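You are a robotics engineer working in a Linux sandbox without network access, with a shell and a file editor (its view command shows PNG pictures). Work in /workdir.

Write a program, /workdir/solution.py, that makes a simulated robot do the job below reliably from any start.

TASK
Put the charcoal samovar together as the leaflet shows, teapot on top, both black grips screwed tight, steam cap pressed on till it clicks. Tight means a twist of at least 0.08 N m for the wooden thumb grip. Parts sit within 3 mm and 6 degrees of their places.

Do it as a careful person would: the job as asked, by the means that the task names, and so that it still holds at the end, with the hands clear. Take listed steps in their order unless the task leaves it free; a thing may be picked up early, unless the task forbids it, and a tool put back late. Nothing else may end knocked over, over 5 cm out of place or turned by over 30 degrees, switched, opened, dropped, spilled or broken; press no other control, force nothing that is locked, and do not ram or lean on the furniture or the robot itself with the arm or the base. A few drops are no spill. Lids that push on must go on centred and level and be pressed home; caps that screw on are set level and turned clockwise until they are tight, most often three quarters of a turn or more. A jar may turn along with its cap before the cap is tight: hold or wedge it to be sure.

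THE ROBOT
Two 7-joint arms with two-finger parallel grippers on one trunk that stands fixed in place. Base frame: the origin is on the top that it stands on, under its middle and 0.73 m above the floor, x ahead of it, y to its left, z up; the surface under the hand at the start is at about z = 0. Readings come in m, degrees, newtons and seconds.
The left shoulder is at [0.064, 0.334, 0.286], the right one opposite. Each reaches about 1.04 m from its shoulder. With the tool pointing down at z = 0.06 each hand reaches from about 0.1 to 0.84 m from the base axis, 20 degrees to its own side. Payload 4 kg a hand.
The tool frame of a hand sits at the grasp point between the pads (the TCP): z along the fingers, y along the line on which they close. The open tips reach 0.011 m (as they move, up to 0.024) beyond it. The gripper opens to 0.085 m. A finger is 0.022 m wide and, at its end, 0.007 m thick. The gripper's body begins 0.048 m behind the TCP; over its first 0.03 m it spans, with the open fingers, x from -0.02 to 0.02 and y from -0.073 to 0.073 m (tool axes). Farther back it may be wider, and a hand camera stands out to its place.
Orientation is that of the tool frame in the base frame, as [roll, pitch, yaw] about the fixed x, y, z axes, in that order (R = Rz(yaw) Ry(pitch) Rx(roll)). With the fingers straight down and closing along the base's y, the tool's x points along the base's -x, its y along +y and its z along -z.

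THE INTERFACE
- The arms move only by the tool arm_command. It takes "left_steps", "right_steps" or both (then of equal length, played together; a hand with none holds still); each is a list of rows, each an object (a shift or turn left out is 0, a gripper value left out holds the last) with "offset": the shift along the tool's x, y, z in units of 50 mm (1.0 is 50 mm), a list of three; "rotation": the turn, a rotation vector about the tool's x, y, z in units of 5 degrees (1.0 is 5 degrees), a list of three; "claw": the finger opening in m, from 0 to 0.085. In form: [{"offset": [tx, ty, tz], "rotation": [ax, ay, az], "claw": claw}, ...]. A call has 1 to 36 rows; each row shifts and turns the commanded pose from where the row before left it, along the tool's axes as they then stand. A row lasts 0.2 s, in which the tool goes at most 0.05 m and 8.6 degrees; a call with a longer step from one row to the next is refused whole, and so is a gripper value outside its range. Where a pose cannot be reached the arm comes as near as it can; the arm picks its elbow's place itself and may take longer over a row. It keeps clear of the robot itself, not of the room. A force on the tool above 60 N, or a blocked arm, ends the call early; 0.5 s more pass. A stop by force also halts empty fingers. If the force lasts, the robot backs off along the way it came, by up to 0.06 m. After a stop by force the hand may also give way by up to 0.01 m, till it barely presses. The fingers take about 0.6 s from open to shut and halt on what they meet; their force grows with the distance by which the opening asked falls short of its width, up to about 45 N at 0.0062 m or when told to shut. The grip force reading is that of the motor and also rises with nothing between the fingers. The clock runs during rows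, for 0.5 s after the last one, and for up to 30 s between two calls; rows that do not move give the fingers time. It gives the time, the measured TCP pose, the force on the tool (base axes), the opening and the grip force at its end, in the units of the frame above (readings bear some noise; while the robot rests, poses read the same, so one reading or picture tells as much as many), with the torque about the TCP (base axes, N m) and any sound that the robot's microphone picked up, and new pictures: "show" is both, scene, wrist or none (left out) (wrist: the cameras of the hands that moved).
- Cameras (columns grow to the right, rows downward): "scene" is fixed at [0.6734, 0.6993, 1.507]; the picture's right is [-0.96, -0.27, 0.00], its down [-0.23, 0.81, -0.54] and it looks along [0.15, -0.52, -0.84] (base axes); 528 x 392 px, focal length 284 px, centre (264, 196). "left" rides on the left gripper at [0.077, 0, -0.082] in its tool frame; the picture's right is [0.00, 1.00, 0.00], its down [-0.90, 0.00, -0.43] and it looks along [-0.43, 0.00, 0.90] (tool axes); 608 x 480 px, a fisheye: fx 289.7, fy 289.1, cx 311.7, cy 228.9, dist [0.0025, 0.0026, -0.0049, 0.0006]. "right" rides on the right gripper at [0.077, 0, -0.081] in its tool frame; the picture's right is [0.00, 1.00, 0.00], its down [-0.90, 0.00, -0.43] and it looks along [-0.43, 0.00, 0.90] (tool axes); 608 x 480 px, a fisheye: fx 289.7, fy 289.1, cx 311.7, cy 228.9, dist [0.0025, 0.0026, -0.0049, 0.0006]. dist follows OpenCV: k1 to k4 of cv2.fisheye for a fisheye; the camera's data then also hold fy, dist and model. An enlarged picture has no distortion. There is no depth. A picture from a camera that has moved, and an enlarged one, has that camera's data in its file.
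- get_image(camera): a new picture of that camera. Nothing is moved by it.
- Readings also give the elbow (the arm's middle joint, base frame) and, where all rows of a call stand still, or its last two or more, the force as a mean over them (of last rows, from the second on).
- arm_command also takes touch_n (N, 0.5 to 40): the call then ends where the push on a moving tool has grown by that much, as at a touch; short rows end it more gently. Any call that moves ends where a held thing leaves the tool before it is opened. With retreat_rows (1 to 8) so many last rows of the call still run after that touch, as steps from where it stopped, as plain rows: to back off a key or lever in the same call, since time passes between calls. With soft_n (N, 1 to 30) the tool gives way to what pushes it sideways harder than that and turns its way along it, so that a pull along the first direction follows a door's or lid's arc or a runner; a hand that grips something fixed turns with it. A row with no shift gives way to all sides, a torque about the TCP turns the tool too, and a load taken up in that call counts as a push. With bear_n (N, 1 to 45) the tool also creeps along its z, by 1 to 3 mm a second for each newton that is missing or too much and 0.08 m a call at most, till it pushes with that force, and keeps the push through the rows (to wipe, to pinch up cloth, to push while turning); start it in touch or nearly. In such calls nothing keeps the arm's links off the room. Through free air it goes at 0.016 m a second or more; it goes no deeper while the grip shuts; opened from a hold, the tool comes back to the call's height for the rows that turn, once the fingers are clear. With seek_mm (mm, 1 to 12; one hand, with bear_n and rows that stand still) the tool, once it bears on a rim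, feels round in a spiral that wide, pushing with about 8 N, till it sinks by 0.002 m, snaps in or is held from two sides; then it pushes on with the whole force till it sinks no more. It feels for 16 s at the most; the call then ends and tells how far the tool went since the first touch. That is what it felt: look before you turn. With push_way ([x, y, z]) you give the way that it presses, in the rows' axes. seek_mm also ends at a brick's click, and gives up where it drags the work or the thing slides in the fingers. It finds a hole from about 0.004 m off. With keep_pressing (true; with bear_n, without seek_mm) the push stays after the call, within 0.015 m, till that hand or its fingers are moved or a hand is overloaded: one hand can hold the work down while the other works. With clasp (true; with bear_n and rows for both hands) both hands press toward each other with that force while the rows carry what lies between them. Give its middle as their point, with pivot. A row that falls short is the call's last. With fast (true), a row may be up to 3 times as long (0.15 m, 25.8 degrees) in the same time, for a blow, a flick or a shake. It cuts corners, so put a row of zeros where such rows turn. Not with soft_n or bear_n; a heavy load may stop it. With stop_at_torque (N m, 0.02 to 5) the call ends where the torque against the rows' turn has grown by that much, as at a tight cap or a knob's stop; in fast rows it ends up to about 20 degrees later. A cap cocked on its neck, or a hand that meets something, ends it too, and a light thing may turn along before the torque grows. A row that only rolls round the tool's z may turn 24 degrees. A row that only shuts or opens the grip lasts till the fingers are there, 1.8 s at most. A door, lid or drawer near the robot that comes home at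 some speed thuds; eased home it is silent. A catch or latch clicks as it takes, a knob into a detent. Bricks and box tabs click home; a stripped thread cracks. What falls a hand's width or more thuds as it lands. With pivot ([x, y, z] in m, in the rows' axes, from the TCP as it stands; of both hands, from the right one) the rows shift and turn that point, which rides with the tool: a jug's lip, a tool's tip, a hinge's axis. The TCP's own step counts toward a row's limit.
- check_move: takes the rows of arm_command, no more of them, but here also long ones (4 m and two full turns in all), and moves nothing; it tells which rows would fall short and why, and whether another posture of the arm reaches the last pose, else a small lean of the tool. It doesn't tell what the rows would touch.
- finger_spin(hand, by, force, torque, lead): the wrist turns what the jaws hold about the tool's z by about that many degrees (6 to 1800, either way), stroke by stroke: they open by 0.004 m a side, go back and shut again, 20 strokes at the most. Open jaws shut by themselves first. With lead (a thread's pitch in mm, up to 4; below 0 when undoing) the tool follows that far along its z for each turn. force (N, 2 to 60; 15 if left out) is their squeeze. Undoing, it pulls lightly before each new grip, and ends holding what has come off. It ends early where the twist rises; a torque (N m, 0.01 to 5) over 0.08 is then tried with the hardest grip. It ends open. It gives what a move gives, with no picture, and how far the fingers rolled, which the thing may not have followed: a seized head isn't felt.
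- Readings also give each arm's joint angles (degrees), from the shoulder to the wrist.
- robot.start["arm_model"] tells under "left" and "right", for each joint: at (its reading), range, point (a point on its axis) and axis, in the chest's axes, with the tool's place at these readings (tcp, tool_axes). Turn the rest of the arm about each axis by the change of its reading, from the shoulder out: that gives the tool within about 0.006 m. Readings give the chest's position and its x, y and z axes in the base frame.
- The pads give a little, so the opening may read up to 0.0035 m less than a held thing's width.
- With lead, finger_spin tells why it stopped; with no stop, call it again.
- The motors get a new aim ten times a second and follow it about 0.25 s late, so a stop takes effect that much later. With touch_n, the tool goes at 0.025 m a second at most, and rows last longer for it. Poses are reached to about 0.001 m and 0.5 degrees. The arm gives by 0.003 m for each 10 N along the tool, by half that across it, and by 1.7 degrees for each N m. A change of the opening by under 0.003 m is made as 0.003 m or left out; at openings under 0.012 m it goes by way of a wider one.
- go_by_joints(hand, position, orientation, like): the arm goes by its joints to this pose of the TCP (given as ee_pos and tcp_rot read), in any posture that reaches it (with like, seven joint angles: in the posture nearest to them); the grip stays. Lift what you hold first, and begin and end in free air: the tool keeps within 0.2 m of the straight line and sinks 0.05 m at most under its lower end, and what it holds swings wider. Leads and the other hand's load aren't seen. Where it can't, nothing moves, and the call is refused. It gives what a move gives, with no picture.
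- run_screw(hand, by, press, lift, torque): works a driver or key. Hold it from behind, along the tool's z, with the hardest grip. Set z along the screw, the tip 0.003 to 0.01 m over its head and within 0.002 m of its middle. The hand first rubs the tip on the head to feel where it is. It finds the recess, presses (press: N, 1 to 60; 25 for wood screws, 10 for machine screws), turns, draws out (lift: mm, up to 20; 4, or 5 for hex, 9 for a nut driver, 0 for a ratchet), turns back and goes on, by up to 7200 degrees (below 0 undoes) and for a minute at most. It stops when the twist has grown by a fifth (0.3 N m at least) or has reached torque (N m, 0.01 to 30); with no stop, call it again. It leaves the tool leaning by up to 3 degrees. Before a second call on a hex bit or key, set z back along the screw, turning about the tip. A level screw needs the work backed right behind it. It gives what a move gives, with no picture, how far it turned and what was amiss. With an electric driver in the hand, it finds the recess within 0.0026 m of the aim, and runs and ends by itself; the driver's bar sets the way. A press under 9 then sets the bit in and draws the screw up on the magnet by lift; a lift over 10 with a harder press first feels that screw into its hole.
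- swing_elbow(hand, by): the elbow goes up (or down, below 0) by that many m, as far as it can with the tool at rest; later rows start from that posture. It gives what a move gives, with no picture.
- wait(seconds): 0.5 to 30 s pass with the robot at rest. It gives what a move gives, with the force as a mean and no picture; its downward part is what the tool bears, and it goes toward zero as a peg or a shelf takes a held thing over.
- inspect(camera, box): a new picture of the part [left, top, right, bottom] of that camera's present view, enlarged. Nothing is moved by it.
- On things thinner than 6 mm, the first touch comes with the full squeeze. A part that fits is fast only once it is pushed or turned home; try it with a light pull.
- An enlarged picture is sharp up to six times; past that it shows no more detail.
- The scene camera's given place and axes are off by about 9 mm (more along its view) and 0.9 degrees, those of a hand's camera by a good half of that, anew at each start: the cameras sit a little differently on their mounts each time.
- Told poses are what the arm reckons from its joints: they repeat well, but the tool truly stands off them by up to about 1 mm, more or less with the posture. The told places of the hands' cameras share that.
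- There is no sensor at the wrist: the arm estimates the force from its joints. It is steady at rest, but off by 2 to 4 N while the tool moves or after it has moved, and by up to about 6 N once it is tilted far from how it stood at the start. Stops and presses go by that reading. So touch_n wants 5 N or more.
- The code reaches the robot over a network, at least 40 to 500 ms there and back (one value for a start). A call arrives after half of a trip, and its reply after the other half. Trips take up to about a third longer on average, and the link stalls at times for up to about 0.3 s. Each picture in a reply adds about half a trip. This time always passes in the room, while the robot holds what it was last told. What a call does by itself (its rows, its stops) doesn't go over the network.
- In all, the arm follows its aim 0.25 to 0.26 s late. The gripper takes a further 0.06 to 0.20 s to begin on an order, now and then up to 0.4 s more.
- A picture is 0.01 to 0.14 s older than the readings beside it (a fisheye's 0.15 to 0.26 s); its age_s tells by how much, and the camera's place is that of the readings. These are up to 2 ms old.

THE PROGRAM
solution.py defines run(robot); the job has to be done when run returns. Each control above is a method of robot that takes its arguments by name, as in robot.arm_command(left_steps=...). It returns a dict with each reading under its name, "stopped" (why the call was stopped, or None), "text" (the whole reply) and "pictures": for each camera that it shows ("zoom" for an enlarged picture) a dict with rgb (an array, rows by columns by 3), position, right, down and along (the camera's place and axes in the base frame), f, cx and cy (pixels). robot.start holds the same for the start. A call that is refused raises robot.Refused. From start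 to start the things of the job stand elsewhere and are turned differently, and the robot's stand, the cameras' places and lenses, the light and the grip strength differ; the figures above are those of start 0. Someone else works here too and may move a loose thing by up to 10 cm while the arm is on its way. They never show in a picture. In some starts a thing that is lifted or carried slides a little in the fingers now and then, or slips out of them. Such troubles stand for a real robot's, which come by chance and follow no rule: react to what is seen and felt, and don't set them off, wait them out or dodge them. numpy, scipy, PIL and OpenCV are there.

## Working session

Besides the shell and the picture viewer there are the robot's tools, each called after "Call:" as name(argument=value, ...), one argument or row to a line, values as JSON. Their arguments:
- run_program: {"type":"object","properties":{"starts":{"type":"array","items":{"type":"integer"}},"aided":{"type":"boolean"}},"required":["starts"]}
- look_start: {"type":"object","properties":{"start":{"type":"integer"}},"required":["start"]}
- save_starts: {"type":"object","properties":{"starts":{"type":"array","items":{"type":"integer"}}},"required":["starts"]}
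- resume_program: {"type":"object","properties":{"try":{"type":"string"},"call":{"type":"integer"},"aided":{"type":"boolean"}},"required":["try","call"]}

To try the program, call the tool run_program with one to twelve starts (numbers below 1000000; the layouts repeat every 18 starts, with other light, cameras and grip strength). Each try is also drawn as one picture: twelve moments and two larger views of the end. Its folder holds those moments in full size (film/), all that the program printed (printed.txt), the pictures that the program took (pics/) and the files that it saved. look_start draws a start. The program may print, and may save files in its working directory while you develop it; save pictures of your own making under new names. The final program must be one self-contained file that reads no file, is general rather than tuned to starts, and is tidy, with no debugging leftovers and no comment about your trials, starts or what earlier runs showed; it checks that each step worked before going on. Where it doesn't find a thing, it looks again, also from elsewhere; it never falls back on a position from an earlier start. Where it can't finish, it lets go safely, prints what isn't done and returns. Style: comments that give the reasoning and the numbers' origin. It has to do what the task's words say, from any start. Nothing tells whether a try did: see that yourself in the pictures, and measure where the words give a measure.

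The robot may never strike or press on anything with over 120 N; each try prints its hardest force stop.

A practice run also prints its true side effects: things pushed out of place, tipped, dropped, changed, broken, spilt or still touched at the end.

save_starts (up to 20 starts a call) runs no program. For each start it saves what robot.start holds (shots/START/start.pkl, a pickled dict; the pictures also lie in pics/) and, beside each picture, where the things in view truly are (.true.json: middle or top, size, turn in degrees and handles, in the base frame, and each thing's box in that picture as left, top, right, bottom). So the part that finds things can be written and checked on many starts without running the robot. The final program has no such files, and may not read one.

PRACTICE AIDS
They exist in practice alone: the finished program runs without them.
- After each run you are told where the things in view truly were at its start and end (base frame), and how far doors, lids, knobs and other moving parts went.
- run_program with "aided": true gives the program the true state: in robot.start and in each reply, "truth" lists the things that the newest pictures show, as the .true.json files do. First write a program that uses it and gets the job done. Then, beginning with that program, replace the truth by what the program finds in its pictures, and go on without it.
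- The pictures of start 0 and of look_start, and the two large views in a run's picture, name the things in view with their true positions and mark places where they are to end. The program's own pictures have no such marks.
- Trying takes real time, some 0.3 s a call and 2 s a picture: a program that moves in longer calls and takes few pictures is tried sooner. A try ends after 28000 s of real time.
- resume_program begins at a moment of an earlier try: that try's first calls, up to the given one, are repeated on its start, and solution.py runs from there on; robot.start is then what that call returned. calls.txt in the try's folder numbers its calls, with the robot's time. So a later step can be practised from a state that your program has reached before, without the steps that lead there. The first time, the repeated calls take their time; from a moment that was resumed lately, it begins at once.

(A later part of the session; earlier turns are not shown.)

```bash
cd /workdir && ls dev dev/src && wc -l dev/src/*.py
```

```text
dev:
build.sh
dim.py
dv.py
e1.py
e2.py
e3.py
e30.py
e31.py
e32.py
e33.py
e4.py
e5.py
e6.py
e7.py
e8.py
e_elbow.py
ed.py
final_046.py
hooks.py
k.py
lg.sh
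lim.py
models0.py
p_spin.py
p_spin2.py
rect.py
resume.sh
sheet.py
src
src_bak044
st.py
t1.py
t10.py
t11.py
t12.py
t13.py
t14.py
t15.py
t16.py
t17.py
t2.py
t20.py
t21.py
t22.py
t23.py
t24.py
t25.py
t26.py
t27.py
t28.py
t29.py
t3.py
t30.py
t31.py
t4.py
t5.py
t6.py
t7.py
t8.py
t9.py
tab.py
trace.py
truthscene.py
tt.py
turns.py
xlib.py

dev/src:
10_math.py
20_shape.py
30_parts.py
35_hand.py
40_fit.py
45_search.py
47_rough.py
50_arm.py
60_scene.py
65_eyes.py
67_find.py
70_plan.py
80_handle.py
90_job.py
   132 dev/src/10_math.py
   139 dev/src/20_shape.py
   130 dev/src/30_parts.py
    56 dev/src/35_hand.py
   146 dev/src/40_fit.py
    70 dev/src/45_search.py
    73 dev/src/47_rough.py
   177 dev/src/50_arm.py
   185 dev/src/60_scene.py
   133 dev/src/65_eyes.py
   215 dev/src/67_find.py
   218 dev/src/70_plan.py
   181 dev/src/80_handle.py
   273 dev/src/90_job.py
  2128 total
```

```bash
cd /workdir && cat dev/src/65_eyes.py dev/src/67_find.py
```

```text
# ---------------------------------------------------------------- keeping track of things by sight

THERE = 0.35  # a thing meets 0.5 to 0.9 of its edges where it is expected, and under 0.15 when it is gone


def spread(across, up, tilt, spin):
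    """How far a thing may be off: in mm across and along its axis, in degrees of tilt and about its axis."""
    return np.array([across * MM, across * MM, up * MM, tilt * DEG, tilt * DEG, spin * DEG])


class Eyes(Scene):
    def aim(self, views, thing, pose):
        """Tells the views which things stand in the way of one that is looked for at pose."""
        middle = carry(pose, thing.shape.middle)
        placed = [(other, other.pose) for other in self.things(*thing.members)]
        placed += [(arm.load, arm.pose @ arm.held) for arm in self.arms if arm.load not in (None, thing)]
        for view in views:
            eye, view.blockers = view.camera[:3, 3], []
            for other, at in placed:
                ray, toward = middle - eye, carry(at, other.shape.middle) - eye
                beside = np.linalg.norm(toward - np.clip(toward @ ray / (ray @ ray), 0, 1) * ray)
                if len(other.shape.bands) and beside < other.shape.radius + thing.shape.radius:
                    view.blockers.append((other.shape, inverse(view.camera) @ at))

    def refit(self, thing, views, pose, allowed, reach=0.0, pivot=None):
        """Fits a thing near pose. With reach, its place in the last view is first searched for that far around."""
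        self.aim(views, thing, pose)
        pivot = pose @ shift(thing.shape.middle[2] * Z) if pivot is None else pivot
        # Coarse rounds draw a fit in from farther, but may also draw a good one off to a neighbouring edge.
        starts = [(FINE, np.zeros(6)), (COARSE + FINE, np.zeros(6))]
        for guess in search(thing.shape, views[-1], [pose], reach, 0.6 * MM, 1) if reach else ():
            found = carry(guess, thing.shape.middle)
            moved, ray = (found - np.array([carry(pose, thing.shape.middle), views[-1].camera[:3, 3]])) @ pivot[:3, :3]
            # The search cannot tell depth, so the likeliest place on the line of sight is taken.
            weighted = ray / (allowed[:3] + 1e-6) ** 2
            starts.append((COARSE + FINE, np.r_[moved - ray * (moved @ weighted) / (ray @ weighted), 0, 0, 0]))
        return max((fit(thing.shape, views, pose, allowed, widths, pivot, x) for widths, x in starts),
                   key=lambda match: match.share)

    def spun(self, thing, views, pose, most=180):
        """The pose turned about its axis, by up to most degrees, to where the thing's details fit best."""
        core, details = thing.shape.split()
        self.aim(views, thing, pose)
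        for view in views:
            view.blockers.append((core, inverse(view.camera) @ pose))
        # Steps of 2 degrees bring a detail 55 mm off the axis to within 1 mm of its place.
        guesses = pose @ standing((0, 0, 0), np.arange(-most, most, 2) * DEG)
        turns = {round(heading((inverse(pose) @ guess)[:3, 0]) / DEG) for view in views
                 for guess in search(details, view, guesses, 1.2 * MM, 1.2 * MM, 8)}
        # The first round reaches 1.5 mm to each side in the closest view.
        scale = max(view.f / np.linalg.norm(view.camera[:3, 3] - pose[:3, 3]) for view in views)
        widths = np.geomspace(max(1.2 * MM * scale, 4), 1, 7)
        matches = [fit(details, views, pose @ turn(Z * angle * DEG), spread(0.5, 0.5, 0, 3), widths)
                   for angle in sorted(turns | {0})]
        self.aim(views, thing, pose)
        best = max(matches, key=lambda match: match.merit, default=Match(pose, 0, 0))
        return pose @ turn(Z * heading((inverse(pose) @ best.pose)[:3, 0]))

    def calibrate(self, arm):
        """Measures how the arm's camera sits on its mount, from four views of the open body. Returns these."""
        body, views, seen = self.body, [], []
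        top = carry(body.pose, 0.18 * Z)
        outward = heading(top - arm.shoulder)
        # Rolling the hand shows the mount's sideways error and tilt; shifting it shows the error in its roll.
        for roll, beside in ((-100, 0.04), (-10, -0.05), (10, 0.05), (100, -0.04)):
            yaw = outward + roll * DEG
            position = top + 0.12 * Z + beside * level(yaw + np.pi / 2)
            position -= max(0, apart(position, arm.shoulder) - 0.6) * level(outward)
            if self.reach(arm, tool_pose(position, yaw)):
                view = arm.look(top - 0.02 * Z, 0.125)
                match = self.refit(body, [view], body.pose, spread(15, 15, 1.5, 3), 30 * MM)
                if match.share > 0.5:
                    views.append(view)
                    seen.append(inverse(view.camera) @ match.pose)
        if len(views) < 3:
            raise Trouble(f"the {arm.side} camera does not make out the body")

        # Twelve numbers are sought: six that move the body, and six that move the camera on its mount.
        allowed = np.r_[spread(20, 0, 0, 5), spread(8, 12, 1, 1)]
        marks = np.array([(0, 0, 200), (0, 70, 165), (70, -40, 165), (-70, -40, 165)]) * MM

        def place(x, view):
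            return inverse(view.told @ nudge(x[6:])) @ body.pose @ nudge(x[:6])

        def misses(u):
            gaps = [carry(place(allowed * u, view), marks) - carry(pose, marks) for view, pose in zip(views, seen)]
            return np.r_[u, np.ravel(gaps) / (0.3 * MM)]

        x = allowed * least_squares(misses, np.zeros(12)).x
        x, share, _ = solve(body.shape, views, place, allowed, FINE, x)
        if share < 0.5:
            raise Trouble(f"the {arm.side} camera's views of the body do not agree")
        arm.fix, body.pose = nudge(x[6:]), body.pose @ nudge(x[:6])
        return views

    def check_standing(self, thing, views, reach, turning, alone=False):
        """Looks for a thing that stands flat at a known height and may have turned by about turning degrees.

        If it is still there, its pose is brought up to date.
        """
        whole, pose = thing if alone else self.with_fittings(thing), thing.pose
        if turning > 5 and not thing.round:
            pose = self.spun(whole, views, pose, turning)
        match = self.refit(whole, views, pose, spread(2, 0, 0, 0 if thing.round else min(turning, 2)), reach)
        if match.share > THERE:
            self.move(thing, match.pose)
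        return match.share > THERE

    def check_body(self, arm, turning):
        """Measures the body from where the hand is, which cancels the error of the arm's reckoning around there."""
        view = arm.look(carry(self.body.pose, 0.16 * Z), 0.135)
        return self.check_standing(self.body, [view], 15 * MM, turning), view

    def check_load(self, arm):
        """Measures how the part lies in the fingers: the pads fix it along y, but it may slide and tip between them."""
        part = arm.load
        view = arm.look(carry(arm.pose @ arm.held, part.shape.middle), part.shape.radius + 12 * MM)
        pose, pivot = arm.pose @ arm.held, arm.pose @ shift((tip_reach(arm.opening) - 5 * MM) * Z)
        allowed = np.r_[np.array([2, 0.5, 1]) * MM, np.array([0.3, 3, 0.5]) * DEG]
        match = self.refit(part, [view], pose, allowed, 5 * MM, pivot)
        if match.share < 0.6:  # it may have slid or tipped by more than a fit can follow
            tipped = pivot @ turn(np.outer(np.arange(-48, 49, 6) * DEG, Y)) @ inverse(pivot) @ pose
            for guess in search(part.shape, view, tipped, 12 * MM, 1 * MM, 5):
                # The search cannot tell depth, so the part is put back between the pads before it is fitted.
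                guess = shift(pivot[:3, 1] * (pivot[:3, 1] @ (pose - guess)[:3, 3])) @ guess
                other = fit(part.shape, [view], guess, allowed * (2, 1, 4, 1, 2, 1), COARSE + FINE, pivot)
                if other.share > match.share + 0.05:
                    match = other
        if match.share < THERE:
            raise Trouble("it is not seen in the fingers")
        arm.held = inverse(arm.pose) @ match.pose


# ---------------------------------------------------------------- finding things

# The ground on which parts are looked for, in the board's axes, at about the height of a part's middle.
FIELD = np.stack(np.meshgrid(np.arange(-0.56, 0.56, CELL), np.arange(-0.27, 0.27, CELL), [0.022]), -1)[:, :, 0]


class Finder(Eyes):
    def __init__(self, robot):
        super().__init__(robot)
        self.glances = [(arm, arm.view(arm.lens)) for arm in self.arms]

    def get_bearings(self):
        """Finds the body, measures both cameras' mounts on it, then finds the board and the leaflet."""
        self.glances += [(arm, arm.glance()) for arm in self.arms]
        self.find_body([view for _, view in self.glances])
        close = []
        for arm in self.arms:
            close += [(arm, view) for view in self.calibrate(arm)]
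            self.glances.append((arm, arm.glance()))
        for arm, view in self.glances + close:
            view.camera = view.told @ arm.fix
        # Only the tap tells the body's front from its back, and any one view may hide it.
        body, views = self.body, [view for _, view in close]
        body.pose = max(body.pose @ spins(2),
                        key=lambda pose: fit(body.shape, views, pose, spread(1, 1, 0, 1), FINE).merit)
        views = [view for _, view in self.glances]
        poses = table_poses(range(0, 180, 5))
        bears_body = (np.abs(carry(inverse(poses), [self.body.pose[:3, 3]])[:, 0, :2]) < BOARD_HALF).all(1)
        self.find_flat(self.board, BOARD_CORNERS, poses[bears_body], views)
        # The leaflet stands to be read: behind one of the board's edges, and facing the board.
        poses = table_poses(range(0, 360, 6))
        ahead, foot = (np.abs(carry(inverse(self.board.pose) @ poses, [(0, -d, 0)])[:, 0, :2]) for d in (0.25, 0))
        faces_board = (ahead < BOARD_HALF).all(1) & (foot > BOARD_HALF).any(1)
        self.find_flat(self.leaflet, LEAFLET_CORNERS, poses[faces_board], views)

    def find_body(self, views):
        """The body is the one tall brass thing: all pictures are less pale just inside its wall than just outside."""
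        shape = self.body.shape if self.body.pose is None else self.with_fittings(self.body).shape
        poses, ring = table_poses([0], BOARD_TOP), level(np.arange(12) * 30 * DEG)

        def wall(width):
            return [np.concatenate([r * ring + h * Z for h in (0.09, 0.15)]) for r in (0.08 + width, 0.071 - width)]

        for attempt in range(6):
            pose = roughly(views, wall, poses)
            arm = self.vantage(carry(pose, 0.15 * Z), 0.26, 0.12)
            view = arm.look(carry(pose, 0.15 * Z), 0.16)
            match = max((fit(shape, [view], guess, spread(15, 10, 1, 5))
                         for guess in search(shape, view, pose @ spins(36), 0.06, 2.5 * MM, 8)),
                        key=lambda match: match.merit)
            if match.share > 0.5:
                self.move(self.body, upright(match.pose, BOARD_TOP))
                return
            views = [*views, arm.glance()]
            if attempt % 2:  # each place gets two looks
                poses = poses[apart(poses[:, :3, 3], pose[:3, 3]) > 0.06]
        raise Trouble("the body is not found")

    def keep_track_of_body(self):
        """Looks at the body from above, and finds it anew if it has been moved. Returns the view."""
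        for _ in range(3):
            arm = self.vantage(carry(self.body.pose, 0.16 * Z), 0.28, 0.12)
            seen, view = self.check_body(arm, 2)
            if seen:
                return view
            self.find_body([arm.glance()])
        raise Trouble("the body is not where it seems to be")

    def find_flat(self, thing, corners, poses, views):
        """Finds the board or the leaflet, and looks at it from elsewhere until another look changes nothing."""
        last, near = np.full(3, np.inf), []
        for _ in range(8):
            pose = roughly(views, lambda width: border(corners * MM, width), poses)
            match = fit(thing.shape, views, pose, spread(10, 0, 0, 2), COARSE + FINE, pose)
            middle = carry(match.pose, thing.shape.middle)
            if apart(middle, last) < 0.03:
                # Whole pictures meet 0.3 to 0.7 of the outline at the right place, and about 0.1 at a wrong one.
                if match.share > 0.2:
                    thing.pose = match.pose
                    return
                poses = poses[apart(carry(poses, [thing.shape.middle])[:, 0], middle) > 0.05]
            last, near = middle, [self.vantage(middle, 0.42, 0.15, unlike=near).glance()]
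            views += near
        raise Trouble(f"the {thing.name} is not found")

    def proposals(self, view):
        """Which cells of the field a whole picture shows well, and the spots there that nothing known explains."""
        to_camera, ground = inverse(view.camera), carry(self.board.pose, FIELD)
        known = covered(view, [carry(to_camera @ thing.pose, cloud) for thing in self.things()
                               for cloud in thing.shape.clouds], 2)
        pixels = view.project(ground)
        shown = sample(view.free * ~known, pixels, cv2.INTER_NEAREST) > 0
        # A spot near the picture's border or the fingers is left for a view that shows the whole of it.
        whole = sample(cv2.erode(view.free, np.ones((51, 51), np.uint8)), pixels, cv2.INTER_NEAREST) > 0
        near = shown & whole & (angle_between(view.camera[:3, 3] - ground, Z) < 40 * DEG)
        spots = blobs(sample(log_colours(view.rgb, 0.7), pixels), shown)
        return near, [(contrast, ground[tuple(cell)]) for contrast, cell in spots if near[tuple(cell)]]

    def find(self, wanted, around=None):
        """Looks over the table, from around outward, until the wanted things have been found."""
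        ground = carry(self.board.pose, FIELD)
        beyond = np.linalg.norm(np.maximum(np.abs(FIELD[..., :2]) - BOARD_HALF, 0), axis=2)
        # Parts lie on the board or just off it. One that was moved or dropped lies about 10 cm from where it was.
        likely = np.exp(-beyond / 0.04) * (1 if around is None else np.exp(-apart(ground, around) / 0.1))
        # Each of three sweeps looks from other places, and at fainter spots, than the one before.
        for faintest, distance in ((0.2, 0.33), (0.12, 0.27), (0.07, 0.3)):
            unseen = likely.copy()
            for _ in range(10):
                if all(thing.pose is not None for thing in wanted):
                    return
                taken = self.gap(ground[::4, ::4, None] + np.outer([0, 0.06, 0.12], Z), self.things()) < 0.02
                unseen *= ~np.kron(taken, np.ones((4, 4), bool))[:len(unseen)]
                worth = cv2.GaussianBlur(unseen, (0, 0), 0.07 / CELL) * (unseen > 0)
                worth = worth * self.random.uniform(0.9, 1, unseen.shape)
                point = ground[np.unravel_index(worth.argmax(), worth.shape)]
                unseen[apart(ground, point) < 0.04] = 0
                arm = self.vantage(point, distance, 0.1)
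                view, tried = arm.glance(), []
                near, spots = self.proposals(view)
                unseen[near] = 0
                while any(thing.pose is None for thing in wanted):
                    spots = [(contrast, place) for contrast, place in spots
                             if contrast > faintest and all(apart(place, other) > 0.02 for other in tried)]
                    if not spots or len(tried) > 11:
                        break
                    tried.append(spots[0][1])
                    if self.identify(arm, tried[-1]):
                        spots = self.proposals(view)[1]

    def identify(self, arm, point):
        """Looks closely at a spot, for the two large parts first. Returns whether a missing thing was found there."""
        for large, radius in ((True, 0.13), (False, 0.07)):
            missing = [thing for thing in (*self.parts, self.peg) if thing.pose is None and thing.large == large]
            if missing:
                view = arm.look(point, radius)
                match, thing = max(((self.recognise(thing, view, point), thing) for thing in missing),
                                   key=lambda pair: pair[0].merit * pair[0].sure)
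                if match.sure:
                    thing.pose = match.pose
                    return True
        return False

    def recognise(self, thing, view, point):
        """The best fit of a thing that rests on the ground and covers point: standing, upside down, or anyhow."""
        shape, eye = thing.shape, view.camera[:3, 3]
        scale = view.f / np.linalg.norm(point - eye)
        blur = np.clip(shape.radius / 18, 1 * MM, 3 * MM)
        widths = np.geomspace(max(0.1 * shape.radius * scale, 4), 1.5, 7)
        # A group of guesses is: where the axis may point, how many turns about it are tried, how many are kept.
        if thing.large:
            groups = [([Z], 36, 3), (directions(80)[1:6], 12, 3)]  # these can only be picked up when nearly upright
        else:
            groups = [([Z], 36, 3), ([-Z], 12, 1), (directions(200 if thing.round else 110)[1:-1], 10, 14)]
        self.aim([view], thing, shift(point - shape.middle))
        finalists = [Match(shift(point), 0, 0)]
        for axes, count, keep in groups:
            turns = spins(1) if thing.round else spins(count)[:count // len(thing.turns)]
            ways = (np.array([swing(Z, axis) for axis in axes])[:, None] @ turns).reshape(-1, 4, 4)
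            guesses = shift(point) @ ways @ shift(-shape.middle)
            found = search(shape, view, guesses, 0.8 * shape.radius + 6 * MM, blur, keep)
            if len(axes) == 1:
                found = [frame((swing(pose[:3, 2], axes[0]) @ pose)[:3, :3], pose[:3, 3]) for pose in found]
            rough = [self.rest_fit(thing, view, there, widths, 9)
                     for pose in found for there in self.settled(thing, pose, eye)]
            rough = [match for match in rough if self.covers(thing, view, match.pose, point)]
            if rough:
                pose = max(rough, key=lambda match: match.merit).pose
                match = self.rest_fit(thing, view, pose, FINE)
                if thing.large and match.share > 0.4:
                    match = self.rest_fit(thing, view, self.spun(thing, [view], match.pose), FINE)
                finalists.append(match)
        return max(finalists, key=lambda match: match.worth)

    def examine(self, arm, part):
        """Looks at a loose part from where the hand is, and brings its pose up to date or forgets it."""
        view = arm.look(part.middle, part.shape.radius + 20 * MM)
        anew = self.recognise(part, view, part.middle)
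        same = self.rest_fit(part, view, part.pose)
        # Two fits to the same pose differ by a few percent, so a new pose has to do better than that.
        match = anew if anew.sure and anew.worth > 1.03 * same.worth else same
        if match.share < 0.45:
            part.forget()
            raise Trouble("it is no longer where it was")
        part.pose = nearest(match.pose @ (spins(360) if part.round else part.turns), part.pose)

    def settled(self, thing, pose, eye):
        """The pose slid along the line of sight until the thing rests on the board, or on the table beside it."""
        ray = carry(pose, thing.shape.middle) - eye
        for height in (BOARD_TOP, 0):
            there = shift(ray * (height - carry(pose, thing.shape.cloud)[:, 2].min()) / ray[2]) @ pose
            borne = self.ground(carry(there, thing.shape.middle), 4 * MM) > 0
            points = carry(there, thing.shape.cloud)
            if borne if height else (points[:, 2] - self.ground(points, -4 * MM)).min() > -4 * MM:
                yield there

    def rest_fit(self, thing, view, pose, widths=COARSE + FINE, spacing=5):
        """Fits a thing that rests on the ground: one that stands flat has a known height and no tilt."""
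        allowed = spread(4, 0.3, 0, 0 if thing.round else 8) if is_flat(pose) else spread(4, 2, 8, 8)
        pivot = shift(carry(pose, thing.shape.middle[2] * Z))
        match = fit(thing.shape, [view], pose, allowed, widths, pivot, spacing=spacing)
        # Resting on the ground tells its distance better than its size in the picture does.
        for there in self.settled(thing, match.pose, view.camera[:3, 3]):
            if alike(there, match.pose, 5 * MM, 1 * DEG):
                return match._replace(pose=there)
        return match

    def covers(self, thing, view, pose, point):
        """Whether the thing has room at pose, most of it would be in the picture, and in front of point or near it."""
        if self.gap(carry(pose, thing.shape.cloud), self.things(thing)) < -6 * MM:
            return False
        pixels = view.project(carry(pose, thing.shape.cloud))
        beside = -cv2.pointPolygonTest(cv2.convexHull(pixels.astype(np.float32)), view.project(point), True)
        return view.sees(pixels).mean() > 0.6 and beside < 8 * MM * view.f / np.linalg.norm(point - view.camera[:3, 3])
```

```bash
cd /workdir && cat dev/src/80_handle.py dev/src/90_job.py
```

```text
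# ---------------------------------------------------------------- taking a part and putting it down

TOUCH = 7  # N: the force reading is off by up to 4 N while the tool moves


class Handler(Planner):
    def approach(self, part):
        """Brings a hand over the part. Returns a plan that still suits the part as it is seen from there."""
        for attempt in range(6):
            plan, planned = self.plan(part), part.pose
            if not plan:
                self.draw_out(part)
                continue
            tool = planned @ plan.grasp
            if not self.reach(plan.arm, raised(tool, HOVER), [tool]):
                self.refused.append((plan.arm, tool))
                continue
            self.examine(plan.arm, part)
            # A plan has 7 mm to spare on each side of the part. If the part is farther off than half that, it is
            # made anew; each round allows more, so that errors of measurement cannot keep it going for ever.
            if alike(planned, part.pose, (3 + attempt) * MM, (5 + 2 * attempt) * DEG):
                return plan
        raise Trouble("no grasp works out")

    def draw_out(self, part):
        """Moves a part that lies too near the body for a proper grasp to a free place, and leaves it as it lay."""
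        for arm, tool, width in self.slanted_ways(part)[:6]:
            outside = tool @ shift(-REACH_IN * Z)
            self.refused.append((arm, tool))  # if it comes to this again, another way is due
            if self.reach(arm, outside, [tool]):
                break
        else:
            raise Trouble("no grasp is within reach")
        lying = shift(-np.r_[part.middle[:2], carry(part.pose, part.shape.cloud)[:, 2].min()]) @ part.pose
        arm.fingers(width + SPARE)
        with contextlib.suppress(Trouble):  # whatever happens, the hand has to come out the way that it went in
            arm.slide(tool, 5 * MM, touch_n=TOUCH + 3)
            arm.load, arm.held = part, inverse(arm.pose) @ part.pose
            arm.fingers(0)
            arm.slide(outside, 10 * MM)
        arm.slide(outside, 10 * MM)
        if not arm.load or arm.opening < 1 * MM:
            raise Trouble("it was not drawn out")
        target = board_target(self.free_places(part) @ lying, 1.5 * MM)
        self.set_down(arm, target._replace(any_spin=False), watch=False)

    def pinch(self, part, plan, opening):
        """Lowers the hand from over its grasp, and shuts it on the part."""
        arm, tool = plan.arm, part.pose @ plan.grasp
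        arm.fingers(plan.width + SPARE)
        if arm.sink(tool, HOVER - 15 * MM, 0, 5 * MM, TOUCH + 3):
            if arm.pose[2, 3] > tool[2, 3] + 3 * MM:
                self.refused.append((arm, tool))
                raise Trouble("the fingers met something on the way down")
            arm.slide(raised(arm.pose, 1.5 * MM))
        arm.fingers(opening)
        # The pads give, so the opening may read up to 3.5 mm under the width.
        if not max(plan.width - 4 * MM, 1 * MM) < arm.opening < plan.width + 2 * MM:
            raise Trouble("the fingers did not close on it")

    def take(self, part):
        """Picks the part up. Returns the arm, and the target that the grasp was chosen for."""
        plan = self.approach(part)
        arm = plan.arm
        self.pinch(part, plan, 0)
        arm.load, arm.held = part, inverse(arm.pose) @ part.pose
        arm.slide(raised(arm.pose, HOVER), 15 * MM)
        self.check_load(arm)
        return arm, plan.target

    def let_go(self, arm, spare=SEAT_SPARE):
        """Opens the fingers a little, rises clear and opens them wide."""
        if arm.load:
            arm.load.pose = arm.pose @ arm.held
        arm.load = None
        arm.fingers(arm.opening + spare)
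        arm.slide(raised(arm.pose, HOVER))
        arm.fingers(OPEN)

    def tool_for(self, arm, target):
        tool = self.placing(arm, arm.load, inverse(arm.held), arm.opening, target)[1]
        if tool is None:
            raise Trouble("the hand cannot bring it to its place as it is held")
        return tool

    def stop_beside(self, arm, over, mouth, radius):
        """Takes the load beside the tool pose over, to where the camera sees past it and steeply down on mouth."""
        view = View(arm.lens)
        view.told = view.camera = MOUNT
        hide_hand(view, arm.opening)
        view.free[covered(view, [carry(inverse(MOUNT) @ arm.held, cloud) for cloud in arm.load.shape.clouds], 8)] = 0
        steps = np.arange(-0.14, 0.15, 0.02)
        offsets = np.stack(np.meshgrid(steps, steps, [0, 0.03, 0.07]), -1).reshape(-1, 3)
        stops = shift(offsets) @ over
        eyes = (stops @ MOUNT)[:, :3, 3]
        rings = mouth + np.concatenate([r * level(np.arange(12) * 30 * DEG) for r in (radius / 3, radius)])
        shown = view.sees(view.project(carry(inverse(stops), rings))).mean(1)
        # Seeing the whole mouth counts most, then a steep view, then a short way on to the seat.
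        cost = (5 * (1 - shown) + (angle_between(eyes - mouth, Z) / (35 * DEG)) ** 2
                + 5 * np.linalg.norm(offsets, axis=1) + arm.strain(stops))
        clear = (stops[k] for k in np.argsort(cost) if np.isfinite(cost[k])
                 and self.gap(np.linspace(mouth + 0.03 * unit(eyes[k] - mouth), eyes[k], 25), self.things()) > 8 * MM
                 and self.gap(arm.bulk(stops[k]), self.things()) > 12 * MM)
        if not any(self.reach(arm, stop, [over]) for stop in itertools.islice(clear, 3)):
            raise Trouble("no way leads to its place")

    def check_seat(self, arm):
        """Measures the load's seat with the camera that also measures the load, so that its errors cancel."""
        part = arm.load
        over = raised(self.tool_for(arm, self.seat_target(part)), part.entry + ABOVE)
        mouth, radius = carry(part.seats()[0], part.entry * Z), part.shape.high[1] + 12 * MM
        self.stop_beside(arm, over, mouth, radius - 8 * MM)
        # From so near, the handles hardly show, so the body's heading is taken as known.
        wide = self.check_body(arm, 0.2)[1]
        mouth = carry(part.seats()[0], part.entry * Z)
        # The body is measured alone here, as the cover has 0.5 mm of play on it.
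        turning, alone = (0.2, True) if part.host is self.body else (24, False)
        if not self.check_standing(part.host, [arm.look(mouth, radius), wide], 5 * MM, turning, alone):
            part.host.doubted = True
            raise Trouble(f"the {part.host.name} is no longer where it was")

    def line_up(self, arm, target, watch):
        """Brings the load to just over the target, and again if it has slid on the way. Returns the tool's goal."""
        for _ in range(3):
            held, tool = arm.held, self.tool_for(arm, target)
            if not self.reach(arm, raised(tool, target.entry + ABOVE), [tool]):
                self.refused.append((arm, tool))
                continue
            if watch:
                self.check_load(arm)
            if alike(held, arm.held, 4 * MM, 4 * DEG):
                return nearest(tools_at(target, inverse(arm.held)[None])[0], tool)
        raise Trouble("it does not get in line with its place")

    def put(self, arm, target, watch=True):
        """Lowers the load until it touches. If it catches on a rim, it is lifted and tried again a little aside."""
        # Two goes aim at the middle, and four go round it by about the error of a measurement.
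        for offset in [np.zeros(3)] * 2 + list(0.9 * MM * level(np.arange(4) * 90 * DEG)):
            tool = shift(offset) @ self.line_up(arm, target, watch)
            # Heights are good to 1 mm on a seat. A harder push would drag the part aside, as the arm yields.
            arm.sink(tool, target.entry + 8 * MM, 0 if target.drop else -1.5 * MM, 2 * MM, TOUCH)
            if arm.pose[2, 3] - tool[2, 3] < (arm.load.proud + 2 * MM if target.is_seat else 6 * MM):
                return
            arm.slide(raised(tool, target.entry + ABOVE))
            if not target.is_seat:  # something lies there unseen
                elsewhere = apart(target.poses[:, :3, 3], (tool @ arm.held)[:3, 3]) > 40 * MM
                target = target._replace(poses=target.poses[elsewhere])
        raise Trouble("it does not go in")

    def set_down(self, arm, target, watch=True):
        """Leaves the load at a place of rest, and looks how it has settled there."""
        part = arm.load
        self.put(arm, target, watch)
        self.let_go(arm, target.spare)
        part.pose = raised(part.pose, -target.drop)
        self.examine(arm, part)

    def free_hand(self, arm):
        """Leaves the hand empty, open and in free air, whatever it was doing."""
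        part = arm.load
        if part:
            arm.slide(raised(arm.pose, 30 * MM))
            part.pose = arm.pose @ arm.held
        if part and arm.opening < 1 * MM:
            arm.load = None
            if apart(part.pose[:3, 3], part.seats()[0, :3, 3]) < 15 * MM:  # it may have dropped right into place
                part.suppose_seated()
            else:
                part.forget()
        if arm.load:
            targets = (self.rest_target(part, tilt * DEG) for tilt in range(0, 181, 15))
            fitting = (target for target in targets
                       if self.placing(arm, part, inverse(arm.held), arm.opening, target)[1] is not None)
            target = next(fitting, None)
            if not target:
                raise Trouble("there is no place to put it down")
            self.set_down(arm, target, watch=False)
        if arm.opening < OPEN - 3 * MM:
            self.let_go(arm)


# ---------------------------------------------------------------- the job

STROKE = 147 * DEG  # this much roll always fits into the wrist's range, one way round or the other
GRIP_WIDTH = 23 * MM


class Job(Handler):
    def misfit(self, part, pose):
        """How far a pose is off the part's seat: sideways and upward (m), and its tilt (radians)."""
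        error = inverse(part.seats()[0]) @ pose
        return apart(error[:3, 3], 0), error[2, 3], angle_between(error[:3, 2], Z)

    def sits_well(self, part, pose):
        """Whether a part may stay on its seat. A wrong turn about its axis does not count: true_up mends that."""
        aside, up, tilt = self.misfit(part, pose)
        if part.proud:
            # Anywhere this near it is threaded on its pin. Lifted again, it might take the cover along.
            return aside < 8 * MM and tilt < 20 * DEG
        # The task allows 3 mm and 6 degrees. As the measurement has its error, a part that is off by two thirds of
        # that is set again, twice at most. The infuser cannot be taken out again.
        limit = 2 / 3 if part.placings < 3 and part is not self.infuser else 1
        return max(aside / (3 * MM), abs(up) / (3 * MM), tilt / (6 * DEG)) < limit

    def accept(self, part, pose):
        """Notes where a part that sits well has been seen."""
        part.doubted = False
        if part.proud:  # it has no play on its pin, so its place tells how the cover is turned
            error = heading(carry(inverse(part.host.pose), pose[:3, 3])) - heading(part.seat[:3, 3])
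            self.move(part.host, part.host.pose @ turn(Z * error))
            part.pose = part.seats()[0]
        else:
            self.move(part, upright(pose, part.due()[2, 3]))

    def verify(self, part, arm=None):
        """Measures a part on its seat, from two sides at a time. It stays mounted only if it sits well."""
        whole, radius, seen = self.with_fittings(part), part.shape.radius + 15 * MM, None
        arm = arm or self.vantage(part.middle, 0.15 + radius, radius)
        views = [arm.look(part.middle, radius)]
        for _ in range(3):
            self.vantage(part.middle, 0.15 + radius, radius, [arm], views[-2:])
            views.append(arm.look(part.middle, radius))
            pose = part.pose if part.round else self.spun(whole, views[-2:], part.pose, 30)
            match = self.refit(whole, views[-2:], pose, spread(3, 3, 3, 0 if part.round else 3), 8 * MM)
            seen = match.pose if match.share > THERE else seen
            if match.share > THERE and self.sits_well(part, seen):
                self.accept(part, seen)
                return
        part.mounted = part.doubted = False
        if seen is None:
            part.forget()
            for rider in self.riders(part):
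                rider.doubted = True
            raise Trouble("it is not seen on its seat")
        self.move(part, seen)
        aside, up, tilt = self.misfit(part, seen)
        raise Trouble(f"it sits {aside / MM:.1f} mm aside, {up / MM:.1f} mm high and {tilt / DEG:.0f} degrees askew")

    def bring(self, part):
        """Takes a part to its seat, or to a place on the board from where it can be taken better."""
        if part.pose is None:
            self.find([part], part.last_seen)
            if part.pose is None or self.sits_well(part, part.pose):
                part.suppose_seated()
                raise Trouble("it is not found anywhere else, so it is looked for on its seat")
        arm, target = self.take(part)
        part.fast, part.strokes, arm.clicked = False, 0, False
        if not target.is_seat:
            self.set_down(arm, target)
            return
        self.check_seat(arm)
        self.put(arm, self.seat_target(part))
        if part is self.cap:
            # Pushed this far it stands firm. It would slide between the pads at 15 N, before it clicks.
            arm.command([{}] * 5, bear_n=11)
            part.fast = arm.clicked
        part.mounted, part.doubted, part.placings = True, True, part.placings + 1
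        self.let_go(arm)
        part.pose = raised(part.pose, -part.drop)
        for rider in self.riders(part):
            rider.pose = nearest(rider.seats(), rider.pose)
        self.verify(part, arm)

    def stand_over(self, point, facing=None, sweep=0.0):
        """Brings an upright hand over point, where it can roll on by sweep. Returns the arm and the tool's goal.

        The fingers close across the heading facing, or else across the line from the arm's shoulder.
        """
        choices = [(arm.strain(tool_pose(point, yaw - np.linspace(0, sweep, 12))).mean()
                    + 2 * apart(arm.pose[:3, 3], point), arm, tool_pose(point, yaw)) for arm in self.arms
                   for yaw in ([heading(point - arm.shoulder)] if facing is None else [facing, facing + np.pi])]
        for cost, arm, tool in sorted(choices, key=lambda choice: choice[0]):
            if np.isfinite(cost) and self.reach(arm, raised(tool, 45 * MM), [tool]):
                return arm, tool
        raise Trouble("neither hand can stand upright over it")

    def screw(self, grip):
        """Turns a thumb grip clockwise until it withstands 0.15 N m, which is well over the 0.08 asked for."""
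        # The fingers close along the cover's rim, so they hold the cover against the twist. The tips reach down to
        # where the grip's head begins.
        radial, stood = heading(grip.pose[:3, 3] - self.cover.pose[:3, 3]), self.body.pose
        point = grip.pose[:3, 3] + (11 * MM + tip_reach(GRIP_WIDTH)) * Z
        arm, tool = self.stand_over(point, radial, STROKE)
        arm.fingers(GRIP_WIDTH + SPARE)
        if arm.sink(tool, 30 * MM, 0, 5 * MM, TOUCH + 3):
            grip.doubted = True
            raise Trouble("the fingers met something on the way down")
        # The thread takes three turns and runs freely up to its last 30 degrees. Seven strokes stay short of that.
        while grip.strokes < 7:
            arm.fingers(GRIP_WIDTH - 3 * MM)
            if arm.opening < GRIP_WIDTH - 2.5 * MM:
                grip.doubted = True
                raise Trouble("the fingers missed it")
            # The elbow swings along with a roll. In a fast one it would pull the tool aside and tip the samovar.
            arm.slide(tool @ turn(Z * STROKE))
            grip.strokes += 1
            arm.fingers(GRIP_WIDTH + 8 * MM)
            arm.slide(tool)
        # Twisting on at a tight grip would drag the cover and jolt the body, so the calls are short. The grip sinks
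        # by 2 mm in its three turns, which gives the lead.
        for _ in range(20):
            tight = arm.note(self.robot.finger_spin(hand=arm.side, by=70, force=20, torque=0.15, lead=0.7))
            arm.slide(tool)
            if tight:
                break
        else:
            grip.doubted = True
            raise Trouble("it does not get tight")
        self.let_go(arm)
        self.measure_again(self.cover)
        # The twist that was felt may have been that of pushing the samovar about.
        if apart(self.body.pose[:3, 3], stood[:3, 3]) > 5 * MM:
            raise Trouble("the samovar has shifted under the hand")
        grip.fast = True

    def press(self, cap):
        """Presses the steam cap with the shut finger tips, 5 N harder each time, until it clicks."""
        point = carry(cap.pose, (cap.shape.high[2] + tip_reach(0)) * Z)
        # The arm yields away from its shoulder as it presses, so the tips' long side is laid that way.
        arm, tool = self.stand_over(point)
        arm.fingers(0)
        arm.clicked = False
        touched = arm.sink(tool, 30 * MM, -4 * MM, 1.5 * MM, TOUCH)
        for force in range(10, 50, 5):  # push fits take up to 45 N
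            if touched and not arm.clicked:
                arm.command([{}] * 5, bear_n=force)
        cap.fast, cap.doubted = arm.clicked, not arm.clicked
        arm.slide(raised(tool, 45 * MM))
        arm.fingers(OPEN)
        if not cap.fast:
            raise Trouble("it does not click")

    def measure_again(self, part):
        """Measures the body, and then the place and turn of a part on it."""
        wide = self.keep_track_of_body()
        radius = part.shape.radius + 15 * MM
        view = self.vantage(part.middle, 0.13 + radius, radius).look(part.middle, radius)
        if not self.check_standing(part, [wide, view], 5 * MM, 40):
            part.doubted = True
            raise Trouble(f"the {part.name} is not seen on its seat")

    def true_up(self, part, limit):
        """Measures the turn of a part on its seat, and turns it back by a light pinch if that is over limit."""
        for _ in range(4):
            self.measure_again(part)
            error = heading((inverse(part.pose) @ nearest(part.seats(), part.pose))[:3, 0])
            if abs(error) < limit:
                return
            plan = self.plan_for(part, self.seat_target(part))
            tool = part.pose @ plan.grasp if plan else None
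            if plan and self.reach(plan.arm, raised(tool, HOVER), [tool]):
                self.pinch(part, plan, plan.width - 3 * MM)
                plan.arm.slide(part.pose @ turn(Z * error) @ plan.grasp)
                self.let_go(plan.arm)
        print(f"The {part.name} may be turned by {error / DEG:.0f} degrees.")

    def centre(self, infuser):
        """The infuser may land 2 mm aside in the teapot. The fingers then close loosely round its 51 mm flange."""
        error, opening = (infuser.pose - infuser.due())[:3, 3], 52.5 * MM
        if apart(error, 0) < 1.7 * MM:
            return
        point = carry(infuser.due(), (34 * MM + tip_reach(opening)) * Z)  # the flange begins 35 mm over its foot
        arm, tool = self.stand_over(point, heading(error) + np.pi / 2)
        arm.fingers(opening + SPARE)
        if not arm.sink(tool, 30 * MM, 0, 5 * MM, TOUCH + 3):
            arm.fingers(opening)
        self.let_go(arm)
        self.measure_again(infuser.host)
        self.verify(infuser)

    def advance(self, part):
        """Does the next thing that the part needs."""
        if part.doubted:
            if part.host is self.cover:
                self.measure_again(self.cover)  # it may have turned, and the part with it
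            self.verify(part)
        elif not part.mounted:
            self.bring(part)
        elif part is self.cap:
            self.press(part)
        else:
            self.screw(part)

    def build_up_to(self, last):
        """Takes one step with the first part that is not done. Returns True once all up to last are, and stay so."""
        for part in self.parts[:self.parts.index(last) + 1]:
            if not part.done:
                self.advance(part)
                return False
        if last is self.cap:
            # Screwing may have turned the cover. At 55 mm from its axis, each degree puts the grips 1 mm off.
            self.true_up(self.cover, 1.2 * DEG)
            self.cover.doubted = True
            self.verify(self.cover)
        if last is self.infuser:
            self.centre(last)
        if last is self.lid:
            self.true_up(self.pot, 3 * DEG)  # the hand may have brushed it
        if last in (self.cap, self.lid):
            self.true_up(self.key, 3 * DEG)  # it rolls in its socket, or jumps out, when the body is jolted
        return True

    def persist(self, name, step):
        """Repeats a step until it returns True. After a trouble the hands are freed and the body is looked at."""
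        troubles, troubled = 0, False
        for _ in range(30):
            try:
                if troubled:
                    for arm in self.arms:
                        self.free_hand(arm)
                    if self.leaflet.pose is not None:
                        self.keep_track_of_body()
                troubled = False
                if step():
                    return
            except (Trouble, self.robot.Refused) as trouble:
                print(f"{name}: {trouble}")
                troubles, troubled = troubles + 1, True
                if troubles == 14:
                    break
                if troubles % 4 == 0:  # what could not be reached then may be reached from another side now
                    self.refused.clear()
        raise Stuck(f"{name}: given up")

    def survey(self):
        if self.leaflet.pose is None:
            self.get_bearings()
        self.find([*self.parts, self.peg])
        return True

    def assemble(self):
        self.step_back()
        self.persist("first look", self.survey)
        for part in self.parts:
            self.refused.clear()
            self.persist(part.name, functools.partial(self.build_up_to, part))


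def run(robot):
    job = Job(robot)
    try:
        job.assemble()
    except (Stuck, Trouble, robot.Refused) as trouble:
        print(trouble)
    for arm in job.arms:
        try:
            job.free_hand(arm)
            job.go_home(arm)
        except (Trouble, robot.Refused) as trouble:
            print(trouble)
    missing = [part.name for part in job.parts if not part.done]
    print("Not done: " + ", ".join(missing) if missing else "The samovar is put together.")
```

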